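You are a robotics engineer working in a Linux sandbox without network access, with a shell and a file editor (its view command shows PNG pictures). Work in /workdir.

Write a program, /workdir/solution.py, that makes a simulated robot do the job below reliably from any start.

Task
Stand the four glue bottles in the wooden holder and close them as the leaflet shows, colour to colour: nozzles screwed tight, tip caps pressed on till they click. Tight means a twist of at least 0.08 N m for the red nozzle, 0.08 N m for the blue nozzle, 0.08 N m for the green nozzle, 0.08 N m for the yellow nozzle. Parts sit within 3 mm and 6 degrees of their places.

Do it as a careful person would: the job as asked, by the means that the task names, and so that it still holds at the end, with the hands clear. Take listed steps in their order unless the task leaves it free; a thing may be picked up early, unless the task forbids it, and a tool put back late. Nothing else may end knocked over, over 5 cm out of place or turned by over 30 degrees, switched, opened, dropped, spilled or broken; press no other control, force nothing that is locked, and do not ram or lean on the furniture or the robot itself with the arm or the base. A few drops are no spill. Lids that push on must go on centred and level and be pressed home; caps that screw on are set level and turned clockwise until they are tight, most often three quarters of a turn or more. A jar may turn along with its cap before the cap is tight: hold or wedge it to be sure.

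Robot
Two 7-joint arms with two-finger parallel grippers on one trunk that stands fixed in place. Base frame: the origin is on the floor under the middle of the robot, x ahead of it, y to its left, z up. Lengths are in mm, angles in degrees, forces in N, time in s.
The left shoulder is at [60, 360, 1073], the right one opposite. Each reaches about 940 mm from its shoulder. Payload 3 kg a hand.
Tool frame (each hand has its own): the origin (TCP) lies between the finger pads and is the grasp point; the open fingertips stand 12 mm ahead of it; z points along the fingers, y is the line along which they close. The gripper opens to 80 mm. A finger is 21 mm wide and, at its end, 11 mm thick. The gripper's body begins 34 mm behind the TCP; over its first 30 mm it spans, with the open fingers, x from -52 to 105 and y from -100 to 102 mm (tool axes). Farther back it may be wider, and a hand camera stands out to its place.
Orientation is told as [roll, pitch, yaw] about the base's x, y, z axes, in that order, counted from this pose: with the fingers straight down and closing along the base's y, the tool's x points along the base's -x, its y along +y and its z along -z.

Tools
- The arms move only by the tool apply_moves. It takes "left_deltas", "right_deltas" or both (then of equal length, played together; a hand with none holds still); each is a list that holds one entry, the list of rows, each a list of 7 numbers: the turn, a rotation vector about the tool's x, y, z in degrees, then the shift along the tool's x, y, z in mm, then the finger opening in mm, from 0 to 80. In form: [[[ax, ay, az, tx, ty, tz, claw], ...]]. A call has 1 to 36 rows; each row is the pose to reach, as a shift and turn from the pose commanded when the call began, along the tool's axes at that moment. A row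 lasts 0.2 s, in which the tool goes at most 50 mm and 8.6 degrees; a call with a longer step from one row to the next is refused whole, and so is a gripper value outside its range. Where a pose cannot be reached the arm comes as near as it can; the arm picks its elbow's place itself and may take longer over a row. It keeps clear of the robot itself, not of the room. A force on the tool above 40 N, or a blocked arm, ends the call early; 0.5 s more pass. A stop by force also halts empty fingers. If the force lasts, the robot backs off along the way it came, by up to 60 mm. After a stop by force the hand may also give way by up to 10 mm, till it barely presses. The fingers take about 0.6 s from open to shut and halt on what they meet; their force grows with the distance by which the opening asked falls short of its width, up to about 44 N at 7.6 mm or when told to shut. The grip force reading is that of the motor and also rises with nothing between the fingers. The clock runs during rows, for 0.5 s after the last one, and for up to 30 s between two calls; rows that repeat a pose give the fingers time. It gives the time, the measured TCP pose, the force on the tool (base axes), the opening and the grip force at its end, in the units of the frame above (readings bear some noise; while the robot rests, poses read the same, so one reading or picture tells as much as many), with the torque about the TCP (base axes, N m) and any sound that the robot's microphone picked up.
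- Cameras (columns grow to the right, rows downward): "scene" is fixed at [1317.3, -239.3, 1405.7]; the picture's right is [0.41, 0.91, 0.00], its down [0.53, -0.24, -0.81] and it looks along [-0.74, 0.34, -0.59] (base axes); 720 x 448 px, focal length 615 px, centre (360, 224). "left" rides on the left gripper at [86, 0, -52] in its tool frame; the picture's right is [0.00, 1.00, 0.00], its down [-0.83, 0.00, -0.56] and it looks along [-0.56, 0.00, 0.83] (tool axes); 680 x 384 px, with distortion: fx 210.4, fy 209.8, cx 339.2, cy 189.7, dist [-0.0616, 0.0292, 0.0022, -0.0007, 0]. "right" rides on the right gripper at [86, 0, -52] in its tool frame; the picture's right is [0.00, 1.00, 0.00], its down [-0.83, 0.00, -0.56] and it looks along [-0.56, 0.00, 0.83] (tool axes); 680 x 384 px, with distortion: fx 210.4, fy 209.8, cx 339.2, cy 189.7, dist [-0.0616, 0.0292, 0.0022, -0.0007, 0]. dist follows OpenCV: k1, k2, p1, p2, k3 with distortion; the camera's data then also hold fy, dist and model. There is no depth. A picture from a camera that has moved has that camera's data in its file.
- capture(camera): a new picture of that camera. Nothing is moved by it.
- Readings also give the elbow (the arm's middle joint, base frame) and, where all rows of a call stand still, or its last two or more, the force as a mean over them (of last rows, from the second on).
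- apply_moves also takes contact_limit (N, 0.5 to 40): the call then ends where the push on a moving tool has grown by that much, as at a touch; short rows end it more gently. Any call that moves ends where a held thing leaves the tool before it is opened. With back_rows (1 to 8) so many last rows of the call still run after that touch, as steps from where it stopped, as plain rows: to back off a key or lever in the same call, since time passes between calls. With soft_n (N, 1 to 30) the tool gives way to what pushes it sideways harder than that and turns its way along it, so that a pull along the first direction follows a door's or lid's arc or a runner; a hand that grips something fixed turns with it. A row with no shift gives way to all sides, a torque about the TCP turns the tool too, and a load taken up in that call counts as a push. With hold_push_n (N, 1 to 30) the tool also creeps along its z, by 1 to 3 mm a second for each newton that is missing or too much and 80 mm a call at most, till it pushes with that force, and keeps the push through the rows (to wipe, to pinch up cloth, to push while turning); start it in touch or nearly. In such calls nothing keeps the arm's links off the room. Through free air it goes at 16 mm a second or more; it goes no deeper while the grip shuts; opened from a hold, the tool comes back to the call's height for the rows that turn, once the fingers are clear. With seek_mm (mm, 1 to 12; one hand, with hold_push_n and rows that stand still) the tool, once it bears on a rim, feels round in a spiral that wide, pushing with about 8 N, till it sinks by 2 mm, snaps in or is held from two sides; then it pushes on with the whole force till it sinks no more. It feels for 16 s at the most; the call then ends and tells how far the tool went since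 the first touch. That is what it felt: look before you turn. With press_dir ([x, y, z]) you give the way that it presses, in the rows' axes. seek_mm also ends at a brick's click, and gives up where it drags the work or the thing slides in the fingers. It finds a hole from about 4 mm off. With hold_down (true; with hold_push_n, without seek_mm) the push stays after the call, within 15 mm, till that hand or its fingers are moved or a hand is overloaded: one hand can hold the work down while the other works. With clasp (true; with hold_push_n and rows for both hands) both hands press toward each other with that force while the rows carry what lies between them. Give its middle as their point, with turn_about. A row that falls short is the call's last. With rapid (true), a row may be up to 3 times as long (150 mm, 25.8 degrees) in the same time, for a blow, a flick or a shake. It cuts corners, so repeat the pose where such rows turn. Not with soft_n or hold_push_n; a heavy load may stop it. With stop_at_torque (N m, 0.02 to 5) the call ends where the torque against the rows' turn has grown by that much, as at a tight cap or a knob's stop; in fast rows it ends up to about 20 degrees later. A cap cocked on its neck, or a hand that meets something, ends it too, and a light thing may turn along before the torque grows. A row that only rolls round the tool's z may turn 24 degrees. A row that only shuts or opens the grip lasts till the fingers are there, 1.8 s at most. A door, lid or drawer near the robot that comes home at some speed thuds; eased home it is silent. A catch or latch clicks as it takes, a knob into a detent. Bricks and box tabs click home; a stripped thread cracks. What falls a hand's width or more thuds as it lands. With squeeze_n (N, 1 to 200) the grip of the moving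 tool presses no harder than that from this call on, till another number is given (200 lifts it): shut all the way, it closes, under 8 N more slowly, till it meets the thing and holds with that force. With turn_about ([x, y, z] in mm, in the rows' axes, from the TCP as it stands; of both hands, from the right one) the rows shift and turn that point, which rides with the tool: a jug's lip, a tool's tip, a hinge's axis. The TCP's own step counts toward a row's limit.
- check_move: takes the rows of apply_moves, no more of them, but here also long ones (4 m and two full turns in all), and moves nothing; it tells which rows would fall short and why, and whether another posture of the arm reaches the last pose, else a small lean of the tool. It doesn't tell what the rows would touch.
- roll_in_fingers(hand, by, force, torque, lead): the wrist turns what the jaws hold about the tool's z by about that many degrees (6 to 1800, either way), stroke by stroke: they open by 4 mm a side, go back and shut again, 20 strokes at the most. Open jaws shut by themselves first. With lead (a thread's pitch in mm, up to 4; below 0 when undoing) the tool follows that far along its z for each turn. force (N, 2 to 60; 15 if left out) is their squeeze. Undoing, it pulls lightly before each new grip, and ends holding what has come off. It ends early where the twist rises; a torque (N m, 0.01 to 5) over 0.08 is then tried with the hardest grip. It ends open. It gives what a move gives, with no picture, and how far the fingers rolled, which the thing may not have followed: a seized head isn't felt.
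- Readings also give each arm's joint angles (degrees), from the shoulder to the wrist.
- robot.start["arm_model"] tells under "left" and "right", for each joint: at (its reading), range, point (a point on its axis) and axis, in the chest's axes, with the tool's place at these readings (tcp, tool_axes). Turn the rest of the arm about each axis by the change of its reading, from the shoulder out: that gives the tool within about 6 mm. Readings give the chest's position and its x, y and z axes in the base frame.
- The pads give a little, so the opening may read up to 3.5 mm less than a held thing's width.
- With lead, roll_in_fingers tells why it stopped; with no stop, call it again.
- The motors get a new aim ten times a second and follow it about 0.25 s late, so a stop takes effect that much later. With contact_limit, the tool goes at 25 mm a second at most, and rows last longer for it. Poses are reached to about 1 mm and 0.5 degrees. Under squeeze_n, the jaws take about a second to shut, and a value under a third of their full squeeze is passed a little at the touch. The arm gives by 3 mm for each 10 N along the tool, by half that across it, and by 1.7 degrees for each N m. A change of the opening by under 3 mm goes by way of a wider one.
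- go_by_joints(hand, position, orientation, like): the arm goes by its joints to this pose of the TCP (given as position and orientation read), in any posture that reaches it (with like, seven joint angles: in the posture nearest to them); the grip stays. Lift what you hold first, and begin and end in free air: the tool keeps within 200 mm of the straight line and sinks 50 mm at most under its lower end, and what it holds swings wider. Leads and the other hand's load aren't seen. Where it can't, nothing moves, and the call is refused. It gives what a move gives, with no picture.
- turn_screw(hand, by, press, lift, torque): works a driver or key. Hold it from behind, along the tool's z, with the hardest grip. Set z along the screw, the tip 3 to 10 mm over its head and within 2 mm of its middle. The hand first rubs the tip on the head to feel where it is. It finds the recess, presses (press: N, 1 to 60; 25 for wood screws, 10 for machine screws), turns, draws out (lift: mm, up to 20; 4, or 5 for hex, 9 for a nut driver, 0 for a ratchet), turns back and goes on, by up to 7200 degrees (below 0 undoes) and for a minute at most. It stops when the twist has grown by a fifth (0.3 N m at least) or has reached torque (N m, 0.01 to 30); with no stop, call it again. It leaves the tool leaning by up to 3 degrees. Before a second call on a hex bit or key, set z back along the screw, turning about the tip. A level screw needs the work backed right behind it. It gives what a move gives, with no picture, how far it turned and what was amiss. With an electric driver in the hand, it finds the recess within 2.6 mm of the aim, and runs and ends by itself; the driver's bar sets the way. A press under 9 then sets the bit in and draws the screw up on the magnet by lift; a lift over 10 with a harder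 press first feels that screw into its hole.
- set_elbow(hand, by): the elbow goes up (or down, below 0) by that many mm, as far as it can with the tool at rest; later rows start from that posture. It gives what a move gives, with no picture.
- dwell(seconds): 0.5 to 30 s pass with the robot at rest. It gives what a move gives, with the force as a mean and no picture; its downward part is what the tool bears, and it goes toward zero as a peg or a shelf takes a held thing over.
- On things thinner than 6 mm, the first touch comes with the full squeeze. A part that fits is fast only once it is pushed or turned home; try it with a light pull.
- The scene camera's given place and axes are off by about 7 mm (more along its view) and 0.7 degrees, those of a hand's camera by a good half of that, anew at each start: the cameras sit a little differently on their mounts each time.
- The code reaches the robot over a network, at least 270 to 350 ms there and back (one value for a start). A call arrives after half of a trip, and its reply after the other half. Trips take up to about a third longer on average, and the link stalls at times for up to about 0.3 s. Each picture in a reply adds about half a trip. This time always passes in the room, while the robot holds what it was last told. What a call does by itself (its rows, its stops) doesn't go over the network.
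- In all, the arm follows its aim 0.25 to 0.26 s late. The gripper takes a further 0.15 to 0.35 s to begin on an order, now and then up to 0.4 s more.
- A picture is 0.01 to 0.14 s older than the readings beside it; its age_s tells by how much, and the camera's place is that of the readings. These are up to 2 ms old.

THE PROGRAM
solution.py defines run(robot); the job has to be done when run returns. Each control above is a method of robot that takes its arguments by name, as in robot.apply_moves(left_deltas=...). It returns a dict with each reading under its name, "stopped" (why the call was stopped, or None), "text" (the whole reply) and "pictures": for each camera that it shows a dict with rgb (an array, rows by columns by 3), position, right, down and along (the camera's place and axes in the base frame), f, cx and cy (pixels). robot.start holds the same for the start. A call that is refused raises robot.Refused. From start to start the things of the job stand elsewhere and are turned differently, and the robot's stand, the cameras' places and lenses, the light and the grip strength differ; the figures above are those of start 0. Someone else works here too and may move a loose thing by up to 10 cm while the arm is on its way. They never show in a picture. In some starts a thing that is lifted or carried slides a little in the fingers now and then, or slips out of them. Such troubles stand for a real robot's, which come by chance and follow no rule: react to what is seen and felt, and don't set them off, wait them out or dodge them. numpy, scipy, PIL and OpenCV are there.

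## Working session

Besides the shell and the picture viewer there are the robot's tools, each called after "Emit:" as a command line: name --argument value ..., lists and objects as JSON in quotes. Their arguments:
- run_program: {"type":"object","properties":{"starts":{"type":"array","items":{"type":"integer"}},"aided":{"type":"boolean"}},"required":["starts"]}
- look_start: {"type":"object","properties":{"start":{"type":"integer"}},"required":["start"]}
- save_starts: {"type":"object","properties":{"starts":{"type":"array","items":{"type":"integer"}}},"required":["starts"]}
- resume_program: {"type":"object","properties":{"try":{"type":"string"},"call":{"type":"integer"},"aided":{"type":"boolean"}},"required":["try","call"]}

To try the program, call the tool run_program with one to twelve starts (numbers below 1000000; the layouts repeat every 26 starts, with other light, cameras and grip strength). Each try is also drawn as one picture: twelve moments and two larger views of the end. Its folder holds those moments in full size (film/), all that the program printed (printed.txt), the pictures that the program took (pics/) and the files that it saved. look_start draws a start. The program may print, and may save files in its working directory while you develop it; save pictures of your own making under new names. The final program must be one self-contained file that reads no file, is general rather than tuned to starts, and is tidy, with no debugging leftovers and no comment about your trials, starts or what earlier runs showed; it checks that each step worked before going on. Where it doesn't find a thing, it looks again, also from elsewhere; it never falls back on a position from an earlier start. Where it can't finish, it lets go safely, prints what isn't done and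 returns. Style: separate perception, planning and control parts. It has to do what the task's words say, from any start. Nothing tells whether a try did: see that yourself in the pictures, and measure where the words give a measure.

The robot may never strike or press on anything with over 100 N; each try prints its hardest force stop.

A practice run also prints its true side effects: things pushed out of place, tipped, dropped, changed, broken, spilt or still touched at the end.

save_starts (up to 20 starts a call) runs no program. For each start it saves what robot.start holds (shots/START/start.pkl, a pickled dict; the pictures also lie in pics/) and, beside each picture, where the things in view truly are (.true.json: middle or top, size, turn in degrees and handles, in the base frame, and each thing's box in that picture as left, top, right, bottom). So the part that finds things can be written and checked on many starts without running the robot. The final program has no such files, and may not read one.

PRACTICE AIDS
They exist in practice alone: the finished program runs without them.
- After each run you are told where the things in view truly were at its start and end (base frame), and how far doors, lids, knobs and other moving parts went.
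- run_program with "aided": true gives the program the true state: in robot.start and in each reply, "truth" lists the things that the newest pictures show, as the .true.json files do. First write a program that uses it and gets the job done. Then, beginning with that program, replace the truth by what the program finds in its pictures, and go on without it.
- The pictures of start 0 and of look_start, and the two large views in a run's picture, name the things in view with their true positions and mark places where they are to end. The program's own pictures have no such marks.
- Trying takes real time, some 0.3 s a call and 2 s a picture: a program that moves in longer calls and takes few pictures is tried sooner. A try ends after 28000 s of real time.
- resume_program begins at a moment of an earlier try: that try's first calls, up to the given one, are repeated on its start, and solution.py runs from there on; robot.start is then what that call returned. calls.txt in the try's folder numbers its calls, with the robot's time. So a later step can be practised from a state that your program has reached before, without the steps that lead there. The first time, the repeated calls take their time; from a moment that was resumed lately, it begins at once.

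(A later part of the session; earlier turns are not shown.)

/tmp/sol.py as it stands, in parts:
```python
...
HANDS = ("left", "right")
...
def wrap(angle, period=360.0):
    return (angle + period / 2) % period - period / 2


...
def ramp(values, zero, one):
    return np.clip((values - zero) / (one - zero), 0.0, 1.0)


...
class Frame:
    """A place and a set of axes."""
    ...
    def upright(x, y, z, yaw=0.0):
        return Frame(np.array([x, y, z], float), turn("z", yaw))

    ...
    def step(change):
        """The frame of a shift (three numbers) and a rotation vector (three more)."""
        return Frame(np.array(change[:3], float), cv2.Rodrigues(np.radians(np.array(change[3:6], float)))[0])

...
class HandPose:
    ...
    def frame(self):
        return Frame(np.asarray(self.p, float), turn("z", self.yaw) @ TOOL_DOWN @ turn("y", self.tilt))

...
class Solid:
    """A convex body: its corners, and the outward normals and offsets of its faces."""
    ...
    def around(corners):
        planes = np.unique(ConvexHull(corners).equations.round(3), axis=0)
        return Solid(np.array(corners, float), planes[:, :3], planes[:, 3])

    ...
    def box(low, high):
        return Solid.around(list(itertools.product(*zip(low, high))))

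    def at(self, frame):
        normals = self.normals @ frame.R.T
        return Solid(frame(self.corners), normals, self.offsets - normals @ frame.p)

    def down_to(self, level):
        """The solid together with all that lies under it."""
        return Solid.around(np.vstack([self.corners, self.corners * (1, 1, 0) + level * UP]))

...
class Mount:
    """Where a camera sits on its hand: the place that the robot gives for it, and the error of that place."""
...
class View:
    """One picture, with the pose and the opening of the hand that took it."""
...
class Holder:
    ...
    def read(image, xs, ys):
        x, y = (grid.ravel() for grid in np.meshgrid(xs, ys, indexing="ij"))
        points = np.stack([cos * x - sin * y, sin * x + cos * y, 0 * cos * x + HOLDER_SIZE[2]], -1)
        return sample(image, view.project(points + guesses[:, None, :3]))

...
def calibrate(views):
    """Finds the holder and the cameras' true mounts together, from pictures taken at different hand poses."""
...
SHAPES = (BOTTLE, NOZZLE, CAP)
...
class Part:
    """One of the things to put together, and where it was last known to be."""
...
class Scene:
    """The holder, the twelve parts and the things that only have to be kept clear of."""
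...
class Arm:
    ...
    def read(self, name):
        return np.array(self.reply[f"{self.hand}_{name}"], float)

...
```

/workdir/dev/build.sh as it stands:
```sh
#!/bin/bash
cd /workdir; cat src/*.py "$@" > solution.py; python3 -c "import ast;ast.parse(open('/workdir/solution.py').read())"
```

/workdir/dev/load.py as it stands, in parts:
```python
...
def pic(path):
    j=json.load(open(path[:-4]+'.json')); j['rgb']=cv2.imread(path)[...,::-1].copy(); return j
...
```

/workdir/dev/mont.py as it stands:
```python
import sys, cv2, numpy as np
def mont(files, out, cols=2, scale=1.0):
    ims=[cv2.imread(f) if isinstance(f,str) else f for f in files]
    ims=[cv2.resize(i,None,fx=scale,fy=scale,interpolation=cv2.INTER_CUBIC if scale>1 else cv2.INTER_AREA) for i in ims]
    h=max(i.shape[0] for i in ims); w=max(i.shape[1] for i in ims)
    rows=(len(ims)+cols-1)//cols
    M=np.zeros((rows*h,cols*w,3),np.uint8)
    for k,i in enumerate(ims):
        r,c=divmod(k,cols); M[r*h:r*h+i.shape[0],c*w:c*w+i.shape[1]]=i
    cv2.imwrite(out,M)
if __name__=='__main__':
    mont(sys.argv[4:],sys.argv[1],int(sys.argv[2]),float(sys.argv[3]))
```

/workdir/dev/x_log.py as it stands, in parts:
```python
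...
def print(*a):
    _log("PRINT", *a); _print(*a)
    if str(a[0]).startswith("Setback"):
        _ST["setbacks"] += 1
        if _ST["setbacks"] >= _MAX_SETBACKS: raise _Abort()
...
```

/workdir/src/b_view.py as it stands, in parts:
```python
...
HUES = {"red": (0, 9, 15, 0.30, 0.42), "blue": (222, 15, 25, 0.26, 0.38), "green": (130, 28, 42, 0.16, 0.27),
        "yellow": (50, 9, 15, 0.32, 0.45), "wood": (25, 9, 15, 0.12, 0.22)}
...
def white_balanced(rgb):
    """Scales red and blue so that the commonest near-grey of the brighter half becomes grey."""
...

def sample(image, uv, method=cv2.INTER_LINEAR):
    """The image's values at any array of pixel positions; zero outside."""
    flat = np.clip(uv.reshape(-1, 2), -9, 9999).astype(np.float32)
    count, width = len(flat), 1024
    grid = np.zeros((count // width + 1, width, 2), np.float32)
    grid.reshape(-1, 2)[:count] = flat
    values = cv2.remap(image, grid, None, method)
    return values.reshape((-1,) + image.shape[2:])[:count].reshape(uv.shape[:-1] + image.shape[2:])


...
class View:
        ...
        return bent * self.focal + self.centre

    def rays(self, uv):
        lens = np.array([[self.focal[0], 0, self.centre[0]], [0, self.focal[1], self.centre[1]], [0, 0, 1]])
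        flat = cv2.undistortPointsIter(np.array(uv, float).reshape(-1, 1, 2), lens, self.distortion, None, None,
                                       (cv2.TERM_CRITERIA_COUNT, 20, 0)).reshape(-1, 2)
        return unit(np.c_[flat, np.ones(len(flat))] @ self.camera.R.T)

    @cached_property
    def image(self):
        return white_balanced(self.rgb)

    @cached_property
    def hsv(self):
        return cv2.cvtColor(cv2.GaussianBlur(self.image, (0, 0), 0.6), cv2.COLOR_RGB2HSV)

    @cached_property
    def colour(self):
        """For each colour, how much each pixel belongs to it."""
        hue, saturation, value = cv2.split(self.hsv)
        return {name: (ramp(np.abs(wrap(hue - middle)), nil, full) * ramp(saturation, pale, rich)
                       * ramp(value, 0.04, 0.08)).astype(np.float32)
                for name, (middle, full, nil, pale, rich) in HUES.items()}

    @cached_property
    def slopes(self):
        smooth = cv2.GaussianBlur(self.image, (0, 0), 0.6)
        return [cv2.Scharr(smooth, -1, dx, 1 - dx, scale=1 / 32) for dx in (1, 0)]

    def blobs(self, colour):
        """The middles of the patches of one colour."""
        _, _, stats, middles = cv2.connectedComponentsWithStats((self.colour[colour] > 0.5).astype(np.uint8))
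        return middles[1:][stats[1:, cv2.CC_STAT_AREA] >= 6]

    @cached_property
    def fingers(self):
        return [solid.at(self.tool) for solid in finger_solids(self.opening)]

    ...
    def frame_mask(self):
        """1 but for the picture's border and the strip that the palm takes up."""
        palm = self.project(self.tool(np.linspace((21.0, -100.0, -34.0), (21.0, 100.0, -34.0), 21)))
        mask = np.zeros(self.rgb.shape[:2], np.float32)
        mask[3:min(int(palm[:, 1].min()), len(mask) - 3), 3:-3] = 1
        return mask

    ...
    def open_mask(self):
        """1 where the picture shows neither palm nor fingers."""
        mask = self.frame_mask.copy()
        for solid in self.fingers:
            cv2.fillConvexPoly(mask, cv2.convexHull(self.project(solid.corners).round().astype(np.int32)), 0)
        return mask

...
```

```bash
cd /workdir/dev; cat > mem.py <<'EOF'
import resource
rss=lambda: resource.getrusage(resource.RUSAGE_SELF).ru_maxrss/1024
from load import *
print('import',rss())
from replay import *
t=time.process_time()
V=survey_views(sys.argv[1]); print('views',len(V),rss())
h=calibrate(V); print('cal',rss(),time.process_time()-t,h.frame.p,h.frame.yaw)
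S=Scene(h,V); print('scene',rss(),time.process_time()-t)
for p in S.parts.values(): print(p,p.frame and p.frame.p)
EOF
cat > replay.py <<'EOF'
from load import *
def looks(run): return pickle.load(open(f'/workdir/runs/{run}/looks.pkl','rb'))
def look_view(run,L,mount=None):
    f=glob.glob(f"/workdir/runs/{run}/pics/{L['n']:03d}_{L['hand']}.png")[0]
    p=pic(f); tool=Frame(*L['tool'])
    if mount is None:
        mount=Mount(p,tool); mount.given=Frame(*L['given']); mount.error=Frame.step(L['error'])
    v=View(p,mount,tool,L['opening']); v.name=L['n']; v.hand=L['hand']; v.truth=L['truth']; return v
def survey_views(run):
    LL=[L for L in looks(run) if L['holder'] is None]; M={}; V=[]
    for L in LL:
        v=look_view(run,L,M.get(L['hand'])); M[L['hand']]=v.mount; V.append(v)
    first=[]
    for c in HANDS:
        p=pic(f'/workdir/runs/{run}/pics/000_{c}.png'); first.append(View(p,M[c],Frame(np.array(p['position'],float),Rotation.from_matrix(np.array([p['right'],p['down'],p['along']]).T).as_matrix())@M[c].given.inverse,80))
    return first+V
def scene_at(run,L):
    S=Scene.__new__(Scene); hp,hy,order=L['holder']; S.holder=H=Holder(Frame.upright(*hp,hy),order); S.table=H.table
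    S.parts={(sh,c):Part(sh,c) for sh in SHAPES for c in order}
    for p in S.parts.values():
        if str(p) in L['parts']: a,R,p.placed=L['parts'][str(p)]; p.frame=Frame(a,R); p.done=p.placed
    S.boards=[Solid.around(H.frame([(u,250+z*.6+w,z) for u in (-330,700) for z in (0,400) for w in (0,6)])).down_to(740)]
    S.heaps=[Solid.box((240,-170,0),(300,210,18)).at(H.frame)]
    S.standing_room=[a for a,R,pl in [l for l in looks(run) if l['parts']][0]['parts'].values()]
    return S
EOF
python3 mem.py 015_start5; du -sh /workdir/runs/015_start5
```

```text
import 84.484375
23M	/workdir/runs/015_start5Traceback (most recent call last):
  File "/workdir/dev/mem.py", line 7, in <module>
    V=survey_views(sys.argv[1]); print('views',len(V),rss())
  File "/workdir/dev/replay.py", line 12, in survey_views
    v=look_view(run,L,M.get(L['hand'])); M[L['hand']]=v.mount; V.append(v)
  File "/workdir/dev/replay.py", line 4, in look_view
    f=glob.glob(f"/workdir/runs/{run}/pics/{L['n']:03d}_{L['hand']}.png")[0]
      ~~~~~~~~~~~~~~~~~~~~~~~~~~~~~~~~~~~~~~~~~~~~~~~~~~~~~~~~~~~~~~~~~~~^^^
IndexError: list index out of range
```

```bash
cd /workdir/dev; ls ../runs/015_start5/pics | grep png | tr '\n' ' '; python3 -c "
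import pickle;print([l['n'] for l in pickle.load(open('../runs/015_start5/looks.pkl','rb'))])"; ls ../runs/013_start5/pics | grep -c png
```

```text
000_left.png 000_right.png 000_scene.png 004_left.png 006_left.png 009_left.png 011_left.png 014_left.png 016_left.png 020_right.png 023_right.png 025_right.png 028_right.png 030_right.png 033_right.png 039_left.png 050_left.png 056_left.png 062_right.png 072_right.png 079_right.png 085_left.png 096_left.png 102_left.png 106_left.png 116_left.png 126_left.png 131_left.png 140_left.png 150_left.png 160_left.png 164_left.png 173_left.png 182_left.png 191_left.png 196_right.png 206_right.png 219_right.png 229_right.png 234_left.png 242_left.png 255_left.png 263_left.png 267_left.png 275_left.png 284_left.png 288_left.png 296_left.png 307_left.png 312_right.png 320_right.png 328_right.png 333_left.png 341_left.png 352_left.png [3, 5, 7, 9, 11, 13, 16, 18, 20, 22, 24, 26, 30, 38, 43, 48, 56, 61, 66, 75, 80, 84, 92, 101, 105, 113, 122, 130, 134, 142, 150, 158, 163, 172, 184, 193, 198, 206, 218, 225, 229, 237, 245, 249, 257, 267, 272, 280, 287, 292, 300, 310]
117
```

```bash
cd /workdir/dev; python3 - <<'EOF'
s=open('replay.py').read()
s=s.replace("def looks(run): return pickle.load(open(f'/workdir/runs/{run}/looks.pkl','rb'))","""def looks(run):
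    LL=pickle.load(open(f'/workdir/runs/{run}/looks.pkl','rb'))
    F=sorted((f for f in glob.glob(f'/workdir/runs/{run}/pics/*.png') if not os.path.basename(f).startswith('000')),key=lambda f:int(os.path.basename(f).split('_')[0]))
    for L,f in zip(LL,F): L['file']=f; assert L['hand'] in f
    return LL""")
s=s.replace("""f=glob.glob(f"/workdir/runs/{run}/pics/{L['n']:03d}_{L['hand']}.png")[0]""","f=L['file']")
open('replay.py','w').write(s)
EOF
python3 mem.py 015_start5
cd ..; cp src/b_view.py /tmp/b_view.bak; grep -n "\.image\|\.hsv\|\.colour\[\|slopes\|_mask" src/*.py | grep -v "^src/b_view"
```

```text
import 84.484375
views 14 99.95703125
cal 372.8671875 7.264705257999999 [614.88 159.81 738.96] 0.01474048232278092
scene 443.13671875 30.549445686
red bottle [772.54  40.69 738.96]
blue bottle [562.22  15.02 738.96]
green bottle [682.5  306.68 738.96]
yellow bottle [601.06 304.93 738.96]
red nozzle [530.03 239.99 738.96]
blue nozzle [796.57 253.26 738.96]
green nozzle [541.99  82.82 738.96]
yellow nozzle [659.83 -29.2  738.96]
red tip cap [766.76 325.77 738.96]
blue tip cap [686.84  49.97 738.96]
green tip cap [442.68 235.72 738.96]
yellow tip cap [714.98 -28.2  738.96]
src/c_edges.py:62:    slope = sum(sample(image, probes, cv2.INTER_CUBIC) * normals[:, None, [k]] for k, image in enumerate(view.slopes))
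src/c_edges.py:82:        slopes = np.stack([(misses(values + 0.01 * e) - now) / 0.01 for e in np.eye(len(values))], 1)
src/c_edges.py:84:        stiffness = slopes.T @ (slopes * trust[:, None]) + np.diag(spread ** -2.0)
src/c_edges.py:85:        values = values - np.linalg.solve(stiffness, slopes.T @ (trust * now) + values / spread ** 2)
src/d_holder.py:80:    marks = np.stack([read(view.colour[colour], (POCKET_X[:, None] + (-9, 0, 9)).ravel(), rail)
src/d_holder.py:84:    wood = np.c_[read(view.colour["wood"], walls, (-36, -15, 15)), read(view.colour["wood"], POCKET_X, [36])].mean(1)
src/d_holder.py:85:    value = view.hsv[..., 2].copy()
src/f_search.py:19:        seen = share * sample(view.open_mask, uv)
src/f_search.py:20:        coloured = seen * sample(view.colour[part.colour], uv)
src/g_room.py:15:        keys, descriptors = sift.detectAndCompute(grey, (view.open_mask > 0).astype(np.uint8))
```

```bash
cd /workdir; python3 - <<'EOF'
def sub(path, old, new):
    s=open(path).read(); assert s.count(old)==1,(path,old,s.count(old)); open(path,'w').write(s.replace(old,new))
f='src/b_view.py'
sub(f,'''def sample(image, uv, method=cv2.INTER_LINEAR):
    """The image's values at any array of pixel positions; zero outside."""''','''def packed(values, kind=np.uint8):
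    """Values of at most 1 as an image of whole numbers, which takes little memory."""
    return (np.clip(values, -1.0, 1.0) * np.iinfo(kind).max).round().astype(kind)


def sample(image, uv, method=cv2.INTER_LINEAR):
    """The packed image's values at any array of pixel positions; zero outside."""''')
sub(f,"values = cv2.remap(image, grid, None, method)\n","values = cv2.remap(image, grid, None, method) / np.float32(np.iinfo(image.dtype).max)\n")
sub(f,'''    @cached_property
    def image(self):
        return white_balanced(self.rgb)

    @cached_property
    def hsv(self):
        return cv2.cvtColor(cv2.GaussianBlur(self.image, (0, 0), 0.6), cv2.COLOR_RGB2HSV)

    @cached_property
    def colour(self):
        """For each colour, how much each pixel belongs to it."""
        hue, saturation, value = cv2.split(self.hsv)
        return {name: (ramp(np.abs(wrap(hue - middle)), nil, full) * ramp(saturation, pale, rich)
                       * ramp(value, 0.04, 0.08)).astype(np.float32)
                for name, (middle, full, nil, pale, rich) in HUES.items()}

    @cached_property
    def slopes(self):
        smooth = cv2.GaussianBlur(self.image, (0, 0), 0.6)
        return [cv2.Scharr(smooth, -1, dx, 1 - dx, scale=1 / 32) for dx in (1, 0)]
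''','''    def smoothed(self):
        return cv2.GaussianBlur(white_balanced(self.rgb), (0, 0), 0.6)

    @cached_property
    def colour(self):
        """For each colour, how much each pixel belongs to it; under "bright", how bright it is."""
        hue, saturation, value = cv2.split(cv2.cvtColor(self.smoothed(), cv2.COLOR_RGB2HSV))
        maps = {name: packed(ramp(np.abs(wrap(hue - middle)), nil, full) * ramp(saturation, pale, rich)
                             * ramp(value, 0.04, 0.08)) for name, (middle, full, nil, pale, rich) in HUES.items()}
        return {**maps, "bright": packed(value)}

    @cached_property
    def slopes(self):
        smooth = self.smoothed()
        return [packed(cv2.Scharr(smooth, -1, dx, 1 - dx, scale=1 / 32), np.int16) for dx in (1, 0)]
''')
sub(f,"(self.colour[colour] > 0.5)","(self.colour[colour] > 127)")
sub(f,'''"""1 but for the picture's border and the strip that the palm takes up."""''','''"""Set but for the picture's border and the strip that the palm takes up."""''')
sub(f,"mask = np.zeros(self.rgb.shape[:2], np.float32)","mask = np.zeros(self.rgb.shape[:2], np.uint8)")
sub(f,"3:-3] = 1\n","3:-3] = 255\n")
sub(f,'"""1 where the picture shows neither palm nor fingers."""','"""Set where the picture shows neither palm nor fingers."""')
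sub('src/d_holder.py','value = view.hsv[..., 2].copy()','value = view.colour["bright"]')
sub('src/g_room.py','(view.open_mask > 0).astype(np.uint8)','view.open_mask')
EOF
cd dev; python3 mem.py 015_start5; cd ..; dev/build.sh dev/x_log.py dev/x_probe2.py
```

```text
import 84.34765625
views 14 99.9375
cal 191.66015625 7.522381265000001 [614.88 159.81 738.96] 0.014690548500177517
scene 247.25390625 30.514730141999998
red bottle [772.54  40.69 738.96]
blue bottle [562.22  15.02 738.96]
green bottle [682.5  306.68 738.96]
yellow bottle [601.06 304.93 738.96]
red nozzle [530.03 239.99 738.96]
blue nozzle [796.57 253.26 738.96]
green nozzle [541.99  82.82 738.96]
yellow nozzle [659.83 -29.2  738.96]
red tip cap [766.76 325.77 738.96]
blue tip cap [686.84  49.97 738.96]
green tip cap [442.6  235.68 738.96]
yellow tip cap [714.98 -28.2  738.96]
```

Emit:
run_program --starts '[5,14,15,16,17,18,19,20,21,24]' --aided true

```text
start 5: the program ran to its end; ended at 138 s after 52 calls; force stops 0; side effects: none; picture: runs/017_start5/film.png
truly, at the start (base frame, mm): red-labelled glue bottle middle [772.0, 41.0, 793.0], turned 129.0 degrees; blue-labelled glue bottle middle [562.0, 15.0, 793.0], turned -60.0 degrees; green-labelled glue bottle middle [682.0, 306.0, 793.0], turned -20.0 degrees; yellow-labelled glue bottle middle [601.0, 305.0, 793.0], turned 36.0 degrees; red nozzle middle [530.0, 240.0, 757.0], turned -47.0 degrees; red tip cap middle [766.0, 325.0, 752.0], turned 14.0 degrees; blue nozzle middle [796.0, 253.0, 757.0], turned -51.0 degrees; blue tip cap middle [687.0, 50.0, 752.0], turned -155.0 degrees; green nozzle middle [542.0, 83.0, 757.0], turned 89.0 degrees; green tip cap middle [443.0, 236.0, 752.0], turned -151.0 degrees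; yellow nozzle middle [660.0, -28.0, 757.0], turned -164.0 degrees; yellow tip cap middle [715.0, -28.0, 752.0], turned -112.0 degrees; glue bottle leaflet middle [656.0, 500.0, 873.0], turned 2.0 degrees
truly, at the end (base frame, mm): red-labelled glue bottle middle [519.0, 159.0, 801.0], turned 90.0 degrees; blue-labelled glue bottle middle [562.0, 15.0, 793.0], turned -60.0 degrees; green-labelled glue bottle middle [682.0, 306.0, 793.0], turned -20.0 degrees; yellow-labelled glue bottle middle [602.0, 305.0, 793.0], turned 36.0 degrees; red nozzle middle [530.0, 240.0, 757.0], turned -47.0 degrees; red tip cap middle [766.0, 325.0, 752.0], turned 14.0 degrees; blue nozzle middle [796.0, 253.0, 757.0], turned -51.0 degrees; blue tip cap middle [687.0, 50.0, 752.0], turned -155.0 degrees; green nozzle middle [542.0, 83.0, 757.0], turned 89.0 degrees; green tip cap middle [443.0, 236.0, 752.0], turned -151.0 degrees; yellow nozzle middle [660.0, -28.0, 757.0], turned -164.0 degrees; yellow tip cap middle [715.0, -28.0, 752.0], turned -112.0 degrees
Stopped: the fingers met something over the red nozzle.
Not done: blue bottle, green bottle, yellow bottle, red nozzle, blue nozzle, green nozzle, yellow nozzle, red tip cap, blue tip cap, green tip cap, yellow tip cap.

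start 14: the program ran to its end; ended at 845 s after 312 calls; force stops 0; side effects: none; picture: runs/017_start14/film.png
truly, at the start (base frame, mm): red-labelled glue bottle middle [578.0, 240.0, 793.0], turned 28.0 degrees; blue-labelled glue bottle middle [486.0, 194.0, 793.0], turned 54.0 degrees; green-labelled glue bottle middle [746.0, 191.0, 793.0], turned -136.0 degrees; yellow-labelled glue bottle middle [650.0, -75.0, 793.0], turned -80.0 degrees; red nozzle middle [435.0, 131.0, 757.0], turned 178.0 degrees; red tip cap middle [770.0, -62.0, 752.0], turned 32.0 degrees; blue nozzle middle [538.0, -112.0, 757.0], turned -138.0 degrees; blue tip cap middle [809.0, -88.0, 752.0], turned -83.0 degrees; green nozzle middle [715.0, -90.0, 757.0], turned 7.0 degrees; green tip cap middle [464.0, -18.0, 752.0], turned -110.0 degrees; yellow nozzle middle [619.0, 169.0, 757.0], turned 79.0 degrees; yellow tip cap middle [528.0, -38.0, 752.0], turned 39.0 degrees; glue bottle leaflet middle [615.0, 404.0, 873.0], turned 0.0 degrees; pink pouch bundle middle [885.0, 215.0, 748.0], turned 2.0 degrees
truly, at the end (base frame, mm): red-labelled glue bottle middle [519.0, 59.0, 801.0], turned -90.0 degrees; blue-labelled glue bottle middle [583.0, 60.0, 801.0], turned 91.0 degrees; green-labelled glue bottle middle [646.0, 59.0, 801.0], turned -90.0 degrees; yellow-labelled glue bottle middle [710.0, 59.0, 801.0], turned -90.0 degrees; red nozzle middle [519.0, 59.0, 861.0], turned 179.0 degrees; red tip cap middle [519.0, 59.0, 871.0], turned 35.0 degrees; blue nozzle middle [583.0, 60.0, 861.0], turned -123.0 degrees; blue tip cap middle [583.0, 60.0, 871.0], turned -70.0 degrees; green nozzle middle [646.0, 59.0, 861.0], turned 23.0 degrees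; green tip cap middle [646.0, 59.0, 871.0], turned -97.0 degrees; yellow nozzle middle [710.0, 59.0, 861.0], turned 80.0 degrees; yellow tip cap middle [710.0, 59.0, 871.0], turned 38.0 degrees
All four bottles stand closed in the holder.

start 15: the program ran to its end; ended at 139 s after 58 calls; force stops 0; side effects: refill blue is still touched; picture: runs/017_start15/film.png
truly, at the start (base frame, mm): red-labelled glue bottle middle [480.0, 363.0, 793.0], turned 131.0 degrees; blue-labelled glue bottle middle [419.0, 280.0, 793.0], turned 163.0 degrees; green-labelled glue bottle middle [533.0, 271.0, 793.0], turned -177.0 degrees; yellow-labelled glue bottle middle [361.0, -7.0, 793.0], turned -61.0 degrees; red nozzle middle [718.0, 342.0, 757.0], turned 46.0 degrees; red tip cap middle [714.0, 80.0, 752.0], turned 133.0 degrees; blue nozzle middle [581.0, 35.0, 757.0], turned -160.0 degrees; blue tip cap middle [360.0, 63.0, 752.0], turned 75.0 degrees; green nozzle middle [506.0, 31.0, 757.0], turned 108.0 degrees; green tip cap middle [650.0, 293.0, 752.0], turned -1.0 degrees; yellow nozzle middle [341.0, 270.0, 757.0], turned 66.0 degrees; yellow tip cap middle [338.0, 110.0, 752.0], turned -132.0 degrees; glue bottle leaflet middle [508.0, 519.0, 873.0], turned 3.0 degrees; pink pouch bundle middle [785.0, 315.0, 748.0], turned 2.0 degrees
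truly, at the end (base frame, mm): red-labelled glue bottle middle [420.0, 160.0, 801.0], turned 90.0 degrees; blue-labelled glue bottle middle [419.0, 281.0, 935.0], turned 163.0 degrees; green-labelled glue bottle middle [533.0, 271.0, 793.0], turned -177.0 degrees; yellow-labelled glue bottle middle [361.0, -7.0, 793.0], turned -61.0 degrees; red nozzle middle [718.0, 342.0, 757.0], turned 46.0 degrees; red tip cap middle [714.0, 80.0, 752.0], turned 133.0 degrees; blue nozzle middle [581.0, 35.0, 757.0], turned -160.0 degrees; blue tip cap middle [360.0, 63.0, 752.0], turned 75.0 degrees; green nozzle middle [506.0, 31.0, 757.0], turned 108.0 degrees; green tip cap middle [650.0, 293.0, 752.0], turned -1.0 degrees; yellow nozzle middle [341.0, 270.0, 757.0], turned 66.0 degrees; yellow tip cap middle [338.0, 110.0, 752.0], turned -132.0 degrees; glue bottle leaflet middle [508.0, 519.0, 873.0], turned 3.0 degrees; pink pouch bundle middle [785.0, 315.0, 748.0], turned 2.0 degrees; yellow pouch bundle middle [785.0, 180.0, 748.0], turned -4.0 degrees
Setback: the right hand did not arrive (out of reach).
Stopped: the right hand did not arrive (out of reach).
Could not draw back: the right hand did not arrive (out of reach).
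Not done: blue bottle, green bottle, yellow bottle, red nozzle, blue nozzle, green nozzle, yellow nozzle, red tip cap, blue tip cap, green tip cap, yellow tip cap.

start 16: the program ran to its end; ended at 273 s after 123 calls; force stops 0; side effects: none; picture: runs/017_start16/film.png
truly, at the start (base frame, mm): red-labelled glue bottle middle [718.0, -57.0, 793.0], turned -95.0 degrees; blue-labelled glue bottle middle [733.0, 130.0, 793.0], turned 148.0 degrees; green-labelled glue bottle middle [635.0, 251.0, 793.0], turned -178.0 degrees; yellow-labelled glue bottle middle [854.0, 132.0, 793.0], turned 44.0 degrees; red nozzle middle [510.0, 134.0, 757.0], turned -128.0 degrees; red tip cap middle [647.0, -41.0, 752.0], turned -82.0 degrees; blue nozzle middle [577.0, 145.0, 757.0], turned 166.0 degrees; blue tip cap middle [562.0, -13.0, 752.0], turned 14.0 degrees; green nozzle middle [630.0, -103.0, 757.0], turned -155.0 degrees; green tip cap middle [506.0, -63.0, 752.0], turned -10.0 degrees; yellow nozzle middle [833.0, -28.0, 757.0], turned -85.0 degrees; yellow tip cap middle [702.0, -1.0, 752.0], turned -15.0 degrees; glue bottle leaflet middle [713.0, 401.0, 873.0], turned -2.0 degrees
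truly, at the end (base frame, mm): red-labelled glue bottle middle [568.0, 60.0, 801.0], turned -90.0 degrees; blue-labelled glue bottle middle [737.0, 167.0, 755.0], turned -180.0 degrees; green-labelled glue bottle middle [698.0, 60.0, 801.0], turned 90.0 degrees; yellow-labelled glue bottle middle [761.0, 59.0, 801.0], turned 91.0 degrees; red nozzle middle [510.0, 134.0, 757.0], turned -128.0 degrees; red tip cap middle [647.0, -41.0, 752.0], turned -82.0 degrees; blue nozzle middle [577.0, 145.0, 757.0], turned 166.0 degrees; blue tip cap middle [562.0, -13.0, 752.0], turned 14.0 degrees; green nozzle middle [630.0, -103.0, 757.0], turned -155.0 degrees; green tip cap middle [506.0, -63.0, 752.0], turned -10.0 degrees; yellow nozzle middle [833.0, -28.0, 757.0], turned -85.0 degrees; yellow tip cap middle [702.0, -1.0, 752.0], turned -15.0 degrees; yellow pouch bundle middle [935.0, 80.0, 748.0], turned -4.0 degrees; white pouch bundle middle [935.0, -55.0, 748.0], turned 3.0 degrees; pink pouch bundle middle [935.0, 215.0, 748.0], turned 2.0 degrees; glue bottle leaflet middle [713.0, 401.0, 873.0], turned -2.0 degrees
Setback: the left hand did not arrive (stopped in row 6 (left hand): the held thing left the tool; the commanded pose is now the measured one).
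Setback: the left hand did not arrive (out of reach).
Setback: there is no way to grasp the blue bottle.
Setback: there is no way to grasp the blue bottle.
aborted

start 17: the program ran to its end; ended at 858 s after 306 calls; force stops 0; side effects: none; picture: runs/017_start17/film.png
truly, at the start (base frame, mm): red-labelled glue bottle middle [499.0, -77.0, 793.0], turned -65.0 degrees; blue-labelled glue bottle middle [418.0, 154.0, 793.0], turned 131.0 degrees; green-labelled glue bottle middle [595.0, 263.0, 793.0], turned -175.0 degrees; yellow-labelled glue bottle middle [730.0, 183.0, 793.0], turned -43.0 degrees; red nozzle middle [714.0, -102.0, 757.0], turned 177.0 degrees; red tip cap middle [757.0, 91.0, 752.0], turned 55.0 degrees; blue nozzle middle [603.0, 150.0, 757.0], turned 144.0 degrees; blue tip cap middle [408.0, -16.0, 752.0], turned -156.0 degrees; green nozzle middle [428.0, -65.0, 757.0], turned -24.0 degrees; green tip cap middle [560.0, -19.0, 752.0], turned 178.0 degrees; yellow nozzle middle [641.0, 205.0, 757.0], turned -9.0 degrees; yellow tip cap middle [380.0, -92.0, 752.0], turned -141.0 degrees; glue bottle leaflet middle [590.0, 428.0, 873.0], turned 1.0 degrees; white pouch bundle middle [835.0, -55.0, 748.0], turned 3.0 degrees; pink pouch bundle middle [835.0, 215.0, 748.0], turned 2.0 degrees
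truly, at the end (base frame, mm): red-labelled glue bottle middle [469.0, 61.0, 801.0], turned -91.0 degrees; blue-labelled glue bottle middle [533.0, 60.0, 801.0], turned 92.0 degrees; green-labelled glue bottle middle [597.0, 59.0, 801.0], turned -91.0 degrees; yellow-labelled glue bottle middle [662.0, 60.0, 801.0], turned -89.0 degrees; red nozzle middle [469.0, 61.0, 861.0], turned 176.0 degrees; red tip cap middle [469.0, 61.0, 871.0], turned 69.0 degrees; blue nozzle middle [533.0, 60.0, 861.0], turned 132.0 degrees; blue tip cap middle [533.0, 60.0, 871.0], turned -156.0 degrees; green nozzle middle [597.0, 59.0, 861.0], turned -20.0 degrees; green tip cap middle [597.0, 59.0, 871.0], turned 177.0 degrees; yellow nozzle middle [662.0, 60.0, 861.0], turned -39.0 degrees; yellow tip cap middle [662.0, 60.0, 871.0], turned -140.0 degrees
All four bottles stand closed in the holder.

start 18: the program ran to its end; ended at 920 s after 336 calls; force stops 0; side effects: none; picture: runs/017_start18/film.png
truly, at the start (base frame, mm): red-labelled glue bottle middle [584.0, 299.0, 793.0], turned 18.0 degrees; blue-labelled glue bottle middle [450.0, 270.0, 793.0], turned -152.0 degrees; green-labelled glue bottle middle [736.0, 249.0, 793.0], turned 51.0 degrees; yellow-labelled glue bottle middle [382.0, 126.0, 793.0], turned -123.0 degrees; red nozzle middle [468.0, -2.0, 757.0], turned -165.0 degrees; red tip cap middle [674.0, 52.0, 752.0], turned 172.0 degrees; blue nozzle middle [745.0, 326.0, 757.0], turned 157.0 degrees; blue tip cap middle [387.0, -25.0, 752.0], turned 146.0 degrees; green nozzle middle [578.0, -5.0, 757.0], turned -65.0 degrees; green tip cap middle [749.0, 27.0, 752.0], turned -44.0 degrees; yellow nozzle middle [529.0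, 236.0, 757.0], turned -34.0 degrees; yellow tip cap middle [520.0, 80.0, 752.0], turned 134.0 degrees; glue bottle leaflet middle [627.0, 499.0, 873.0], turned -4.0 degrees; white pouch bundle middle [835.0, 45.0, 748.0], turned 3.0 degrees; yellow pouch bundle middle [835.0, 180.0, 748.0], turned -4.0 degrees
truly, at the end (base frame, mm): red-labelled glue bottle middle [469.0, 160.0, 801.0], turned -88.0 degrees; blue-labelled glue bottle middle [533.0, 160.0, 801.0], turned -89.0 degrees; green-labelled glue bottle middle [596.0, 159.0, 801.0], turned 90.0 degrees; yellow-labelled glue bottle middle [661.0, 159.0, 801.0], turned -90.0 degrees; red nozzle middle [469.0, 160.0, 861.0], turned -164.0 degrees; red tip cap middle [469.0, 160.0, 871.0], turned 173.0 degrees; blue nozzle middle [533.0, 160.0, 861.0], turned 142.0 degrees; blue tip cap middle [533.0, 160.0, 871.0], turned 145.0 degrees; green nozzle middle [596.0, 159.0, 861.0], turned -50.0 degrees; green tip cap middle [596.0, 159.0, 871.0], turned -45.0 degrees; yellow nozzle middle [661.0, 159.0, 861.0], turned -34.0 degrees; yellow tip cap middle [661.0, 159.0, 871.0], turned 97.0 degrees
All four bottles stand closed in the holder.

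start 19: the program ran to its end; ended at 137 s after 57 calls; force stops 0; side effects: refill blue is still touched; picture: runs/017_start19/film.png
truly, at the start (base frame, mm): red-labelled glue bottle middle [620.0, 265.0, 793.0], turned 51.0 degrees; blue-labelled glue bottle middle [399.0, 288.0, 793.0], turned 72.0 degrees; green-labelled glue bottle middle [483.0, 69.0, 793.0], turned -164.0 degrees; yellow-labelled glue bottle middle [613.0, 349.0, 793.0], turned 64.0 degrees; red nozzle middle [689.0, 8.0, 757.0], turned -158.0 degrees; red tip cap middle [720.0, 74.0, 752.0], turned -50.0 degrees; blue nozzle middle [697.0, 222.0, 757.0], turned -51.0 degrees; blue tip cap middle [523.0, 284.0, 752.0], turned 10.0 degrees; green nozzle middle [388.0, 8.0, 757.0], turned 35.0 degrees; green tip cap middle [535.0, 9.0, 752.0], turned 85.0 degrees; yellow nozzle middle [336.0, 78.0, 757.0], turned -44.0 degrees; yellow tip cap middle [454.0, 245.0, 752.0], turned 59.0 degrees; glue bottle leaflet middle [527.0, 518.0, 873.0], turned -1.0 degrees; pink pouch bundle middle [785.0, 315.0, 748.0], turned 2.0 degrees; white pouch bundle middle [785.0, 45.0, 748.0], turned 3.0 degrees
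truly, at the end (base frame, mm): red-labelled glue bottle middle [419.0, 160.0, 801.0], turned 90.0 degrees; blue-labelled glue bottle middle [400.0, 289.0, 935.0], turned 72.0 degrees; green-labelled glue bottle middle [483.0, 69.0, 793.0], turned -164.0 degrees; yellow-labelled glue bottle middle [613.0, 349.0, 793.0], turned 64.0 degrees; red nozzle middle [689.0, 8.0, 757.0], turned -158.0 degrees; red tip cap middle [720.0, 74.0, 752.0], turned -50.0 degrees; blue nozzle middle [697.0, 222.0, 757.0], turned -51.0 degrees; blue tip cap middle [523.0, 284.0, 752.0], turned 10.0 degrees; green nozzle middle [388.0, 8.0, 757.0], turned 35.0 degrees; green tip cap middle [535.0, 9.0, 752.0], turned 85.0 degrees; yellow nozzle middle [336.0, 78.0, 757.0], turned -44.0 degrees; yellow tip cap middle [454.0, 245.0, 752.0], turned 59.0 degrees; glue bottle leaflet middle [527.0, 518.0, 873.0], turned -1.0 degrees; pink pouch bundle middle [785.0, 315.0, 748.0], turned 2.0 degrees
Setback: the right hand did not arrive (out of reach).
Stopped: the right hand did not arrive (out of reach).
Could not draw back: the right hand did not arrive (out of reach).
Not done: blue bottle, green bottle, yellow bottle, red nozzle, blue nozzle, green nozzle, yellow nozzle, red tip cap, blue tip cap, green tip cap, yellow tip cap.

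start 20: the program ran to its end; ended at 801 s after 281 calls; force stops 0; side effects: none; picture: runs/017_start20/film.png
truly, at the start (base frame, mm): red-labelled glue bottle middle [547.0, -90.0, 793.0], turned 43.0 degrees; blue-labelled glue bottle middle [379.0, -56.0, 793.0], turned 157.0 degrees; green-labelled glue bottle middle [592.0, 162.0, 793.0], turned -178.0 degrees; yellow-labelled glue bottle middle [337.0, 186.0, 793.0], turned 26.0 degrees; red nozzle middle [267.0, 122.0, 757.0], turned -82.0 degrees; red tip cap middle [662.0, -46.0, 752.0], turned 107.0 degrees; blue nozzle middle [496.0, 210.0, 757.0], turned -94.0 degrees; blue tip cap middle [644.0, -107.0, 752.0], turned 135.0 degrees; green nozzle middle [309.0, -66.0, 757.0], turned 175.0 degrees; green tip cap middle [659.0, 214.0, 752.0], turned 143.0 degrees; yellow nozzle middle [612.0, -24.0, 757.0], turned -129.0 degrees; yellow tip cap middle [487.0, -19.0, 752.0], turned -122.0 degrees; glue bottle leaflet middle [465.0, 404.0, 873.0], turned 0.0 degrees; pink pouch bundle middle [735.0, 215.0, 748.0], turned 2.0 degrees
truly, at the end (base frame, mm): red-labelled glue bottle middle [369.0, 59.0, 801.0], turned 91.0 degrees; blue-labelled glue bottle middle [433.0, 60.0, 801.0], turned 91.0 degrees; green-labelled glue bottle middle [497.0, 60.0, 801.0], turned -89.0 degrees; yellow-labelled glue bottle middle [561.0, 60.0, 801.0], turned 92.0 degrees; red nozzle middle [369.0, 59.0, 861.0], turned -95.0 degrees; red tip cap middle [369.0, 59.0, 871.0], turned 108.0 degrees; blue nozzle middle [433.0, 60.0, 861.0], turned -92.0 degrees; blue tip cap middle [433.0, 60.0, 871.0], turned 140.0 degrees; green nozzle middle [497.0, 60.0, 861.0], turned 176.0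 degrees; green tip cap middle [497.0, 60.0, 871.0], turned 129.0 degrees; yellow nozzle middle [561.0, 60.0, 861.0], turned -126.0 degrees; yellow tip cap middle [561.0, 60.0, 871.0], turned -105.0 degrees; glue bottle leaflet middle [465.0, 404.0, 873.0], turned 0.0 degrees
All four bottles stand closed in the holder.

start 21: the program ran to its end; ended at 1023 s after 340 calls; force stops 0; side effects: none; picture: runs/017_start21/film.png
truly, at the start (base frame, mm): red-labelled glue bottle middle [799.0, 2.0, 793.0], turned 81.0 degrees; blue-labelled glue bottle middle [468.0, -67.0, 793.0], turned 169.0 degrees; green-labelled glue bottle middle [858.0, -66.0, 793.0], turned 166.0 degrees; yellow-labelled glue bottle middle [576.0, -103.0, 793.0], turned 26.0 degrees; red nozzle middle [684.0, 43.0, 757.0], turned 120.0 degrees; red tip cap middle [549.0, -58.0, 752.0], turned 85.0 degrees; blue nozzle middle [571.0, 91.0, 757.0], turned 50.0 degrees; blue tip cap middle [775.0, -83.0, 752.0], turned -56.0 degrees; green nozzle middle [489.0, -159.0, 757.0], turned -22.0 degrees; green tip cap middle [734.0, -27.0, 752.0], turned -148.0 degrees; yellow nozzle middle [643.0, 162.0, 757.0], turned -86.0 degrees; yellow tip cap middle [584.0, -254.0, 752.0], turned 130.0 degrees; white pouch bundle middle [764.0, -346.0, 748.0], turned -42.0 degrees; yellow pouch bundle middle [859.0, -251.0, 748.0], turned -49.0 degrees; glue bottle leaflet middle [883.0, 148.0, 873.0], turned -49.0 degrees; pink pouch bundle middle [955.0, -155.0, 748.0], turned -43.0 degrees
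truly, at the end (base frame, mm): red-labelled glue bottle middle [586.0, -6.0, 801.0], turned 47.0 degrees; blue-labelled glue bottle middle [632.0, -52.0, 801.0], turned -134.0 degrees; green-labelled glue bottle middle [676.0, -97.0, 801.0], turned 45.0 degrees; yellow-labelled glue bottle middle [722.0, -142.0, 801.0], turned 45.0 degrees; red nozzle middle [586.0, -6.0, 861.0], turned 108.0 degrees; red tip cap middle [586.0, -6.0, 871.0], turned 85.0 degrees; blue nozzle middle [632.0, -52.0, 861.0], turned 63.0 degrees; blue tip cap middle [775.0, -83.0, 752.0], turned -56.0 degrees; green nozzle middle [676.0, -97.0, 861.0], turned -7.0 degrees; green tip cap middle [676.0, -97.0, 871.0], turned -150.0 degrees; yellow nozzle middle [722.0, -142.0, 861.0], turned -86.0 degrees; yellow tip cap middle [722.0, -142.0, 871.0], turned 144.0 degrees; glue bottle leaflet middle [883.0, 148.0, 873.0], turned -49.0 degrees; yellow pouch bundle middle [859.0, -251.0, 748.0], turned -49.0 degrees; pink pouch bundle middle [955.0, -155.0, 748.0], turned -43.0 degrees; white pouch bundle middle [764.0, -346.0, 748.0], turned -42.0 degrees
Setback: the fingers met something over the blue tip cap.
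Setback: there is no way to grasp the blue tip cap.
Setback: there is no way to grasp the blue tip cap.
Setback: there is no way to grasp the blue tip cap.
aborted

start 24: the program ran to its end; ended at 320 s after 112 calls; force stops 0; side effects: none; picture: runs/017_start24/film.png
truly, at the start (base frame, mm): red-labelled glue bottle middle [554.0, 231.0, 793.0], turned -97.0 degrees; blue-labelled glue bottle middle [462.0, 256.0, 793.0], turned 170.0 degrees; green-labelled glue bottle middle [657.0, 238.0, 793.0], turned 57.0 degrees; yellow-labelled glue bottle middle [794.0, -25.0, 793.0], turned 48.0 degrees; red nozzle middle [635.0, 5.0, 757.0], turned -18.0 degrees; red tip cap middle [823.0, 79.0, 752.0], turned -160.0 degrees; blue nozzle middle [778.0, 275.0, 757.0], turned 146.0 degrees; blue tip cap middle [736.0, 26.0, 752.0], turned -78.0 degrees; green nozzle middle [487.0, 201.0, 757.0], turned -56.0 degrees; green tip cap middle [687.0, 175.0, 752.0], turned -123.0 degrees; yellow nozzle middle [431.0, -10.0, 757.0], turned -130.0 degrees; yellow tip cap middle [545.0, -36.0, 752.0], turned -94.0 degrees; glue bottle leaflet middle [628.0, 450.0, 873.0], turned -3.0 degrees
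truly, at the end (base frame, mm): red-labelled glue bottle middle [519.0, 110.0, 801.0], turned -90.0 degrees; blue-labelled glue bottle middle [584.0, 110.0, 801.0], turned 90.0 degrees; green-labelled glue bottle middle [647.0, 110.0, 801.0], turned 90.0 degrees; yellow-labelled glue bottle middle [794.0, -25.0, 793.0], turned 48.0 degrees; red nozzle middle [635.0, 5.0, 757.0], turned -18.0 degrees; red tip cap middle [823.0, 79.0, 752.0], turned -160.0 degrees; blue nozzle middle [778.0, 275.0, 757.0], turned 146.0 degrees; blue tip cap middle [489.0, -24.0, 752.0], turned 118.0 degrees; green nozzle middle [487.0, 201.0, 757.0], turned -56.0 degrees; green tip cap middle [687.0, 175.0, 752.0], turned -123.0 degrees; yellow nozzle middle [431.0, -10.0, 757.0], turned -130.0 degrees; yellow tip cap middle [545.0, -36.0, 752.0], turned -94.0 degrees; glue bottle leaflet middle [628.0, 450.0, 873.0], turned -3.0 degrees; yellow pouch bundle middle [885.0, 130.0, 748.0], turned -4.0 degrees; white pouch bundle middle [885.0, -5.0, 748.0], turned 3.0 degrees; pink pouch bundle middle [885.0, 265.0, 748.0], turned 2.0 degrees
Setback: there is no way to grasp the yellow bottle.
Setback: there is no way to grasp the yellow bottle.
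Setback: there is no way to grasp the yellow bottle.
Setback: there is no way to grasp the yellow bottle.
aborted
```

```bash
cd /workdir
for s in 15 19; do echo == $s; grep -B7 -A3 -m1 "PRINT" runs/017_start$s/log.txt | cut -c1-220; done; echo == 16; grep -B3 -A3 "PRINT" runs/017_start16/log.txt | cut -c1-200 | head -32; echo == 5; tail -8 runs/017_start5/log.txt | cut -c1-200; echo == 21; grep -B8 -m1 PRINT runs/017_start21/log.txt | cut -c1-200; echo == 24;  grep -B6 -m1 PRINT runs/017_start24/log.txt | cut -c1-200; grep -h REFUSED runs/017*/log.txt | cut -c1-500 | head -5; cat runs/017_start15/calls.txt | tail -12
```

```text
== 15
#50    refit blue bottle F[418.2 279.7 739.8]y162l0.0 4.0 -> fit F[418.9 279.7 739.8]y162l0.0 a0.59 n125 TRUE 419 280 740 y163 t0 
#50    carrying -> (1.8,right,GH[418.9 279.7 825.8]y-198t7.5w30)  
#50 > grip right blue bottle GH[418.9 279.7 825.8]y-198t7.5w30 t=124.4
#51    settle H[418.9 279.7 862.8]y-198t7.5 1.2 -> None | [418.9 279.4 862.2] F[-0.1  0.5 -0.8] op44.9 gf0.1   
#52    lower 825.8 3.0 5.0 -> False | [418.9 279.2 825.3] F[-0.4  0.3  0.7] op44.9 gf0.1   
#53    jaws 0.0 -> None | [419.  279.3 825.6] F[-0.3  0.3 -0.6] op29.1 gf30.0   
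#54 > set_on t=133.9
#55 PRINT Setback: the right hand did not arrive (out of reach).
#55 > recover t=135.7
#56 > lay_down t=136.8
#57 PRINT Stopped: the right hand did not arrive (out of reach).
== 19
#49    refit blue bottle F[399.3 287.8 740. ]y72l0.0 4.0 -> fit F[399.3 287.8 740. ]y72l0.0 a0.61 n123 TRUE 399 288 740 y72 t0 
#49    carrying -> (0.7,right,GH[399.3 287.8 826. ]y72t0.0w30)  
#49 > grip right blue bottle GH[399.3 287.8 826. ]y72t0.0w30 t=123.2
#50    settle H[399.3 287.8 863. ]y72t0.0 1.2 -> None | [398.8 288.  863. ] F[-1.   0.6 -0.5] op45.2 gf0.2   
#51    lower 826.0 3.0 5.0 -> False | [398.8 287.5 825.5] F[-0.7 -0.2 -0.3] op45.2 gf0.0   
#52    jaws 0.0 -> None | [398.8 287.5 825.8] F[-0.3  0.1 -0.9] op29.3 gf27.1   
#53 > set_on t=132.0
#54 PRINT Setback: the right hand did not arrive (out of reach).
#54 > recover t=133.7
#55 > lay_down t=134.8
#56 PRINT Stopped: the right hand did not arrive (out of reach).
== 16
#53    jaws 0.0 -> None | [731.4 129.5 824.5] F[ 0.6 -0.8 -0.1] op29.3 gf26.3   
#54 > set_on t=135.4
#55    !! apply_moves t 137.9 None stopped in row 6 (left hand): the held thing left the tool; the commanded pose is now the measured one
#55 PRINT Setback: the left hand did not arrive (stopped in row 6 (left hand): the held thing left the tool; the commanded pose is now the measured one).
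#55 > recover t=137.9
#56    jaws 45.0 -> None | [731.6 129.8 984.2] F[-0.5  0.8 -0.1] op44.6 gf0.0   
#57 > assemble green bottle t=141.3
--
#82    jaws 0.0 -> None | [854.3 132.5 825.6] F[-0.1 -0.5  0.5] op29.3 gf26.4   
#83 > set_on t=193.8
#84    !! REFUSED go_by_joints {'hand': 'left', 'position': [760.7869757464977, 58.78837029526062, 984.3936629897131], 'orientation': [-6.3611093629270335e-15, 29.80003763429204, 90.07940336389612], '
#85 PRINT Setback: the left hand did not arrive (out of reach).
#85 > recover t=198.1
#86 > put_down t=199.9
#91    look left [606.5 198.3 841.5] q [ 25.  30.  -2. 112. -33.  55. -44.]
--
#102    find blue bottle [732.  129.3 739.5] 280.0 -> True TRUE 737 167 740 y-180 t90 
#102    carrying -> (inf,None,None)  
#102    carrying -> (inf,None,None)  
#102 PRINT Setback: there is no way to grasp the blue bottle.
#102 > recover t=229.3
#103 > assemble yellow bottle t=233.8
#103    carrying -> (1.9,left,GH[606.4 197.9 825.5]y270t0.0w30)  
--
#122 > assemble blue bottle t=272.4
#122    carrying -> (inf,None,None)  
#122    carrying -> (inf,None,None)  
#122 PRINT Setback: there is no way to grasp the blue bottle.
== 5
#48    look left [530.3 239.5 800.5] q [  10.   21.    3.  137.   33.   26. -122.]
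#48    refit red nozzle F[530.  239.9 739.6]y25l0.0 4.0 -> fit F[530.1 238.7 739.6]y25l0.0 a0.95 n77 TRUE 530 240 740 y-47 t0 
#48    carrying -> (2.6,left,GH[530.1 238.7 756.1]y255t-15.0w29)  [1.9s]
#48 > grip left red nozzle GH[530.1 238.7 756.1]y255t-15.0w29 t=125.9
#49    settle H[530.1 238.7 793.1]y255t-15.0 1.2 -> None | [530.5 238.  793.1] F[-0.1  0.4  1. ] op44.4 gf0.0   
#50    lower 756.1 3.0 5.0 -> True | [530.6 238.1 782.7] F[-1.1 -0.5  0.1] op44.4 gf0.1  stopped in row 6  
#50 PRINT Stopped: the fingers met something over the red nozzle.
#52 PRINT Not done: blue bottle, green bottle, yellow bottle, red nozzle, blue nozzle, green nozzle, yellow nozzle, red tip cap, blue tip cap, green tip cap, yellow tip cap.
== 21
#282 > assemble blue tip cap t=797.0
#282    carrying -> (4.9,right,GH[774.8 -83.  756.4]y185t-7.5w16)  [20.7s]
#287    look right [774.1 -83.6 800.5] q [  20.   68.    2.   48.    0.   71. -164.]
#287    refit blue tip cap F[774.8 -83.  740.4]y-26l0.0 4.0 -> fit F[774.9 -82.8 740.4]y-26l0.0 a0.98 n44 TRUE 775 -83 740 y-56 t0 
#287    carrying -> (4.4,right,GH[774.9 -82.8 756.4]y185t-7.5w16)  [19.6s]
#287 > grip right blue tip cap GH[774.9 -82.8 756.4]y185t-7.5w16 t=830.1
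#288    settle H[774.9 -82.8 793.4]y185t-7.5 1.2 -> None | [774.6 -82.9 793. ] F[ 1.  -0.3  0.3] op32.0 gf0.1   
#289    lower 756.4 3.0 5.0 -> True | [775.  -82.6 788.7] F[1.5 0.4 1.7] op32.0 gf0.0  stopped in row 4  
#289 PRINT Setback: the fingers met something over the blue tip cap.
== 24
#52    refit yellow bottle F[793.2 -24.9 739.5]y46l0.0 4.0 -> fit F[794.7 -26.  739.5]y49l0.0 a0.76 n266 TRUE 794 -25 740 y48 t0 
#52    refit yellow bottle F[833.3 -73.2 754.3]y-147l90.0 4.0 -> fit F[834.1 -75.8 754.3]y-145l90.0 a0.21 n242 TRUE 794 -25 740 y48 t0 
#52    refit yellow bottle F[844.  -76.3 768. ]y124l90.0 4.0 -> fit F[849.6 -76.3 768. ]y127l90.0 a0.41 n179 TRUE 794 -25 740 y48 t0 
#52    find yellow bottle [614.9 109.7 739.5] 280.0 -> True TRUE 794 -25 740 y48 t0 
#52    carrying -> (inf,None,None)  
#52    carrying -> (inf,None,None)  
#52 PRINT Setback: there is no way to grasp the yellow bottle.
#84    !! REFUSED go_by_joints {'hand': 'left', 'position': [760.7869757464977, 58.78837029526062, 984.3936629897131], 'orientation': [-6.3611093629270335e-15, 29.80003763429204, 90.07940336389612], 'like': [17.860197467087502, 39. it found no way there; nothing moved
47 119.3 s go_by_joints
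48 122.7 s go_by_joints
49 124.4 s apply_moves
50 124.8 s capture
51 127.0 s apply_moves
52 130.5 s apply_moves
53 132.3 s apply_moves
54 133.9 s apply_moves
55 135.7 s apply_moves
56 136.8 s apply_moves
57 138.1 s apply_moves
58 139.3 s apply_moves
```

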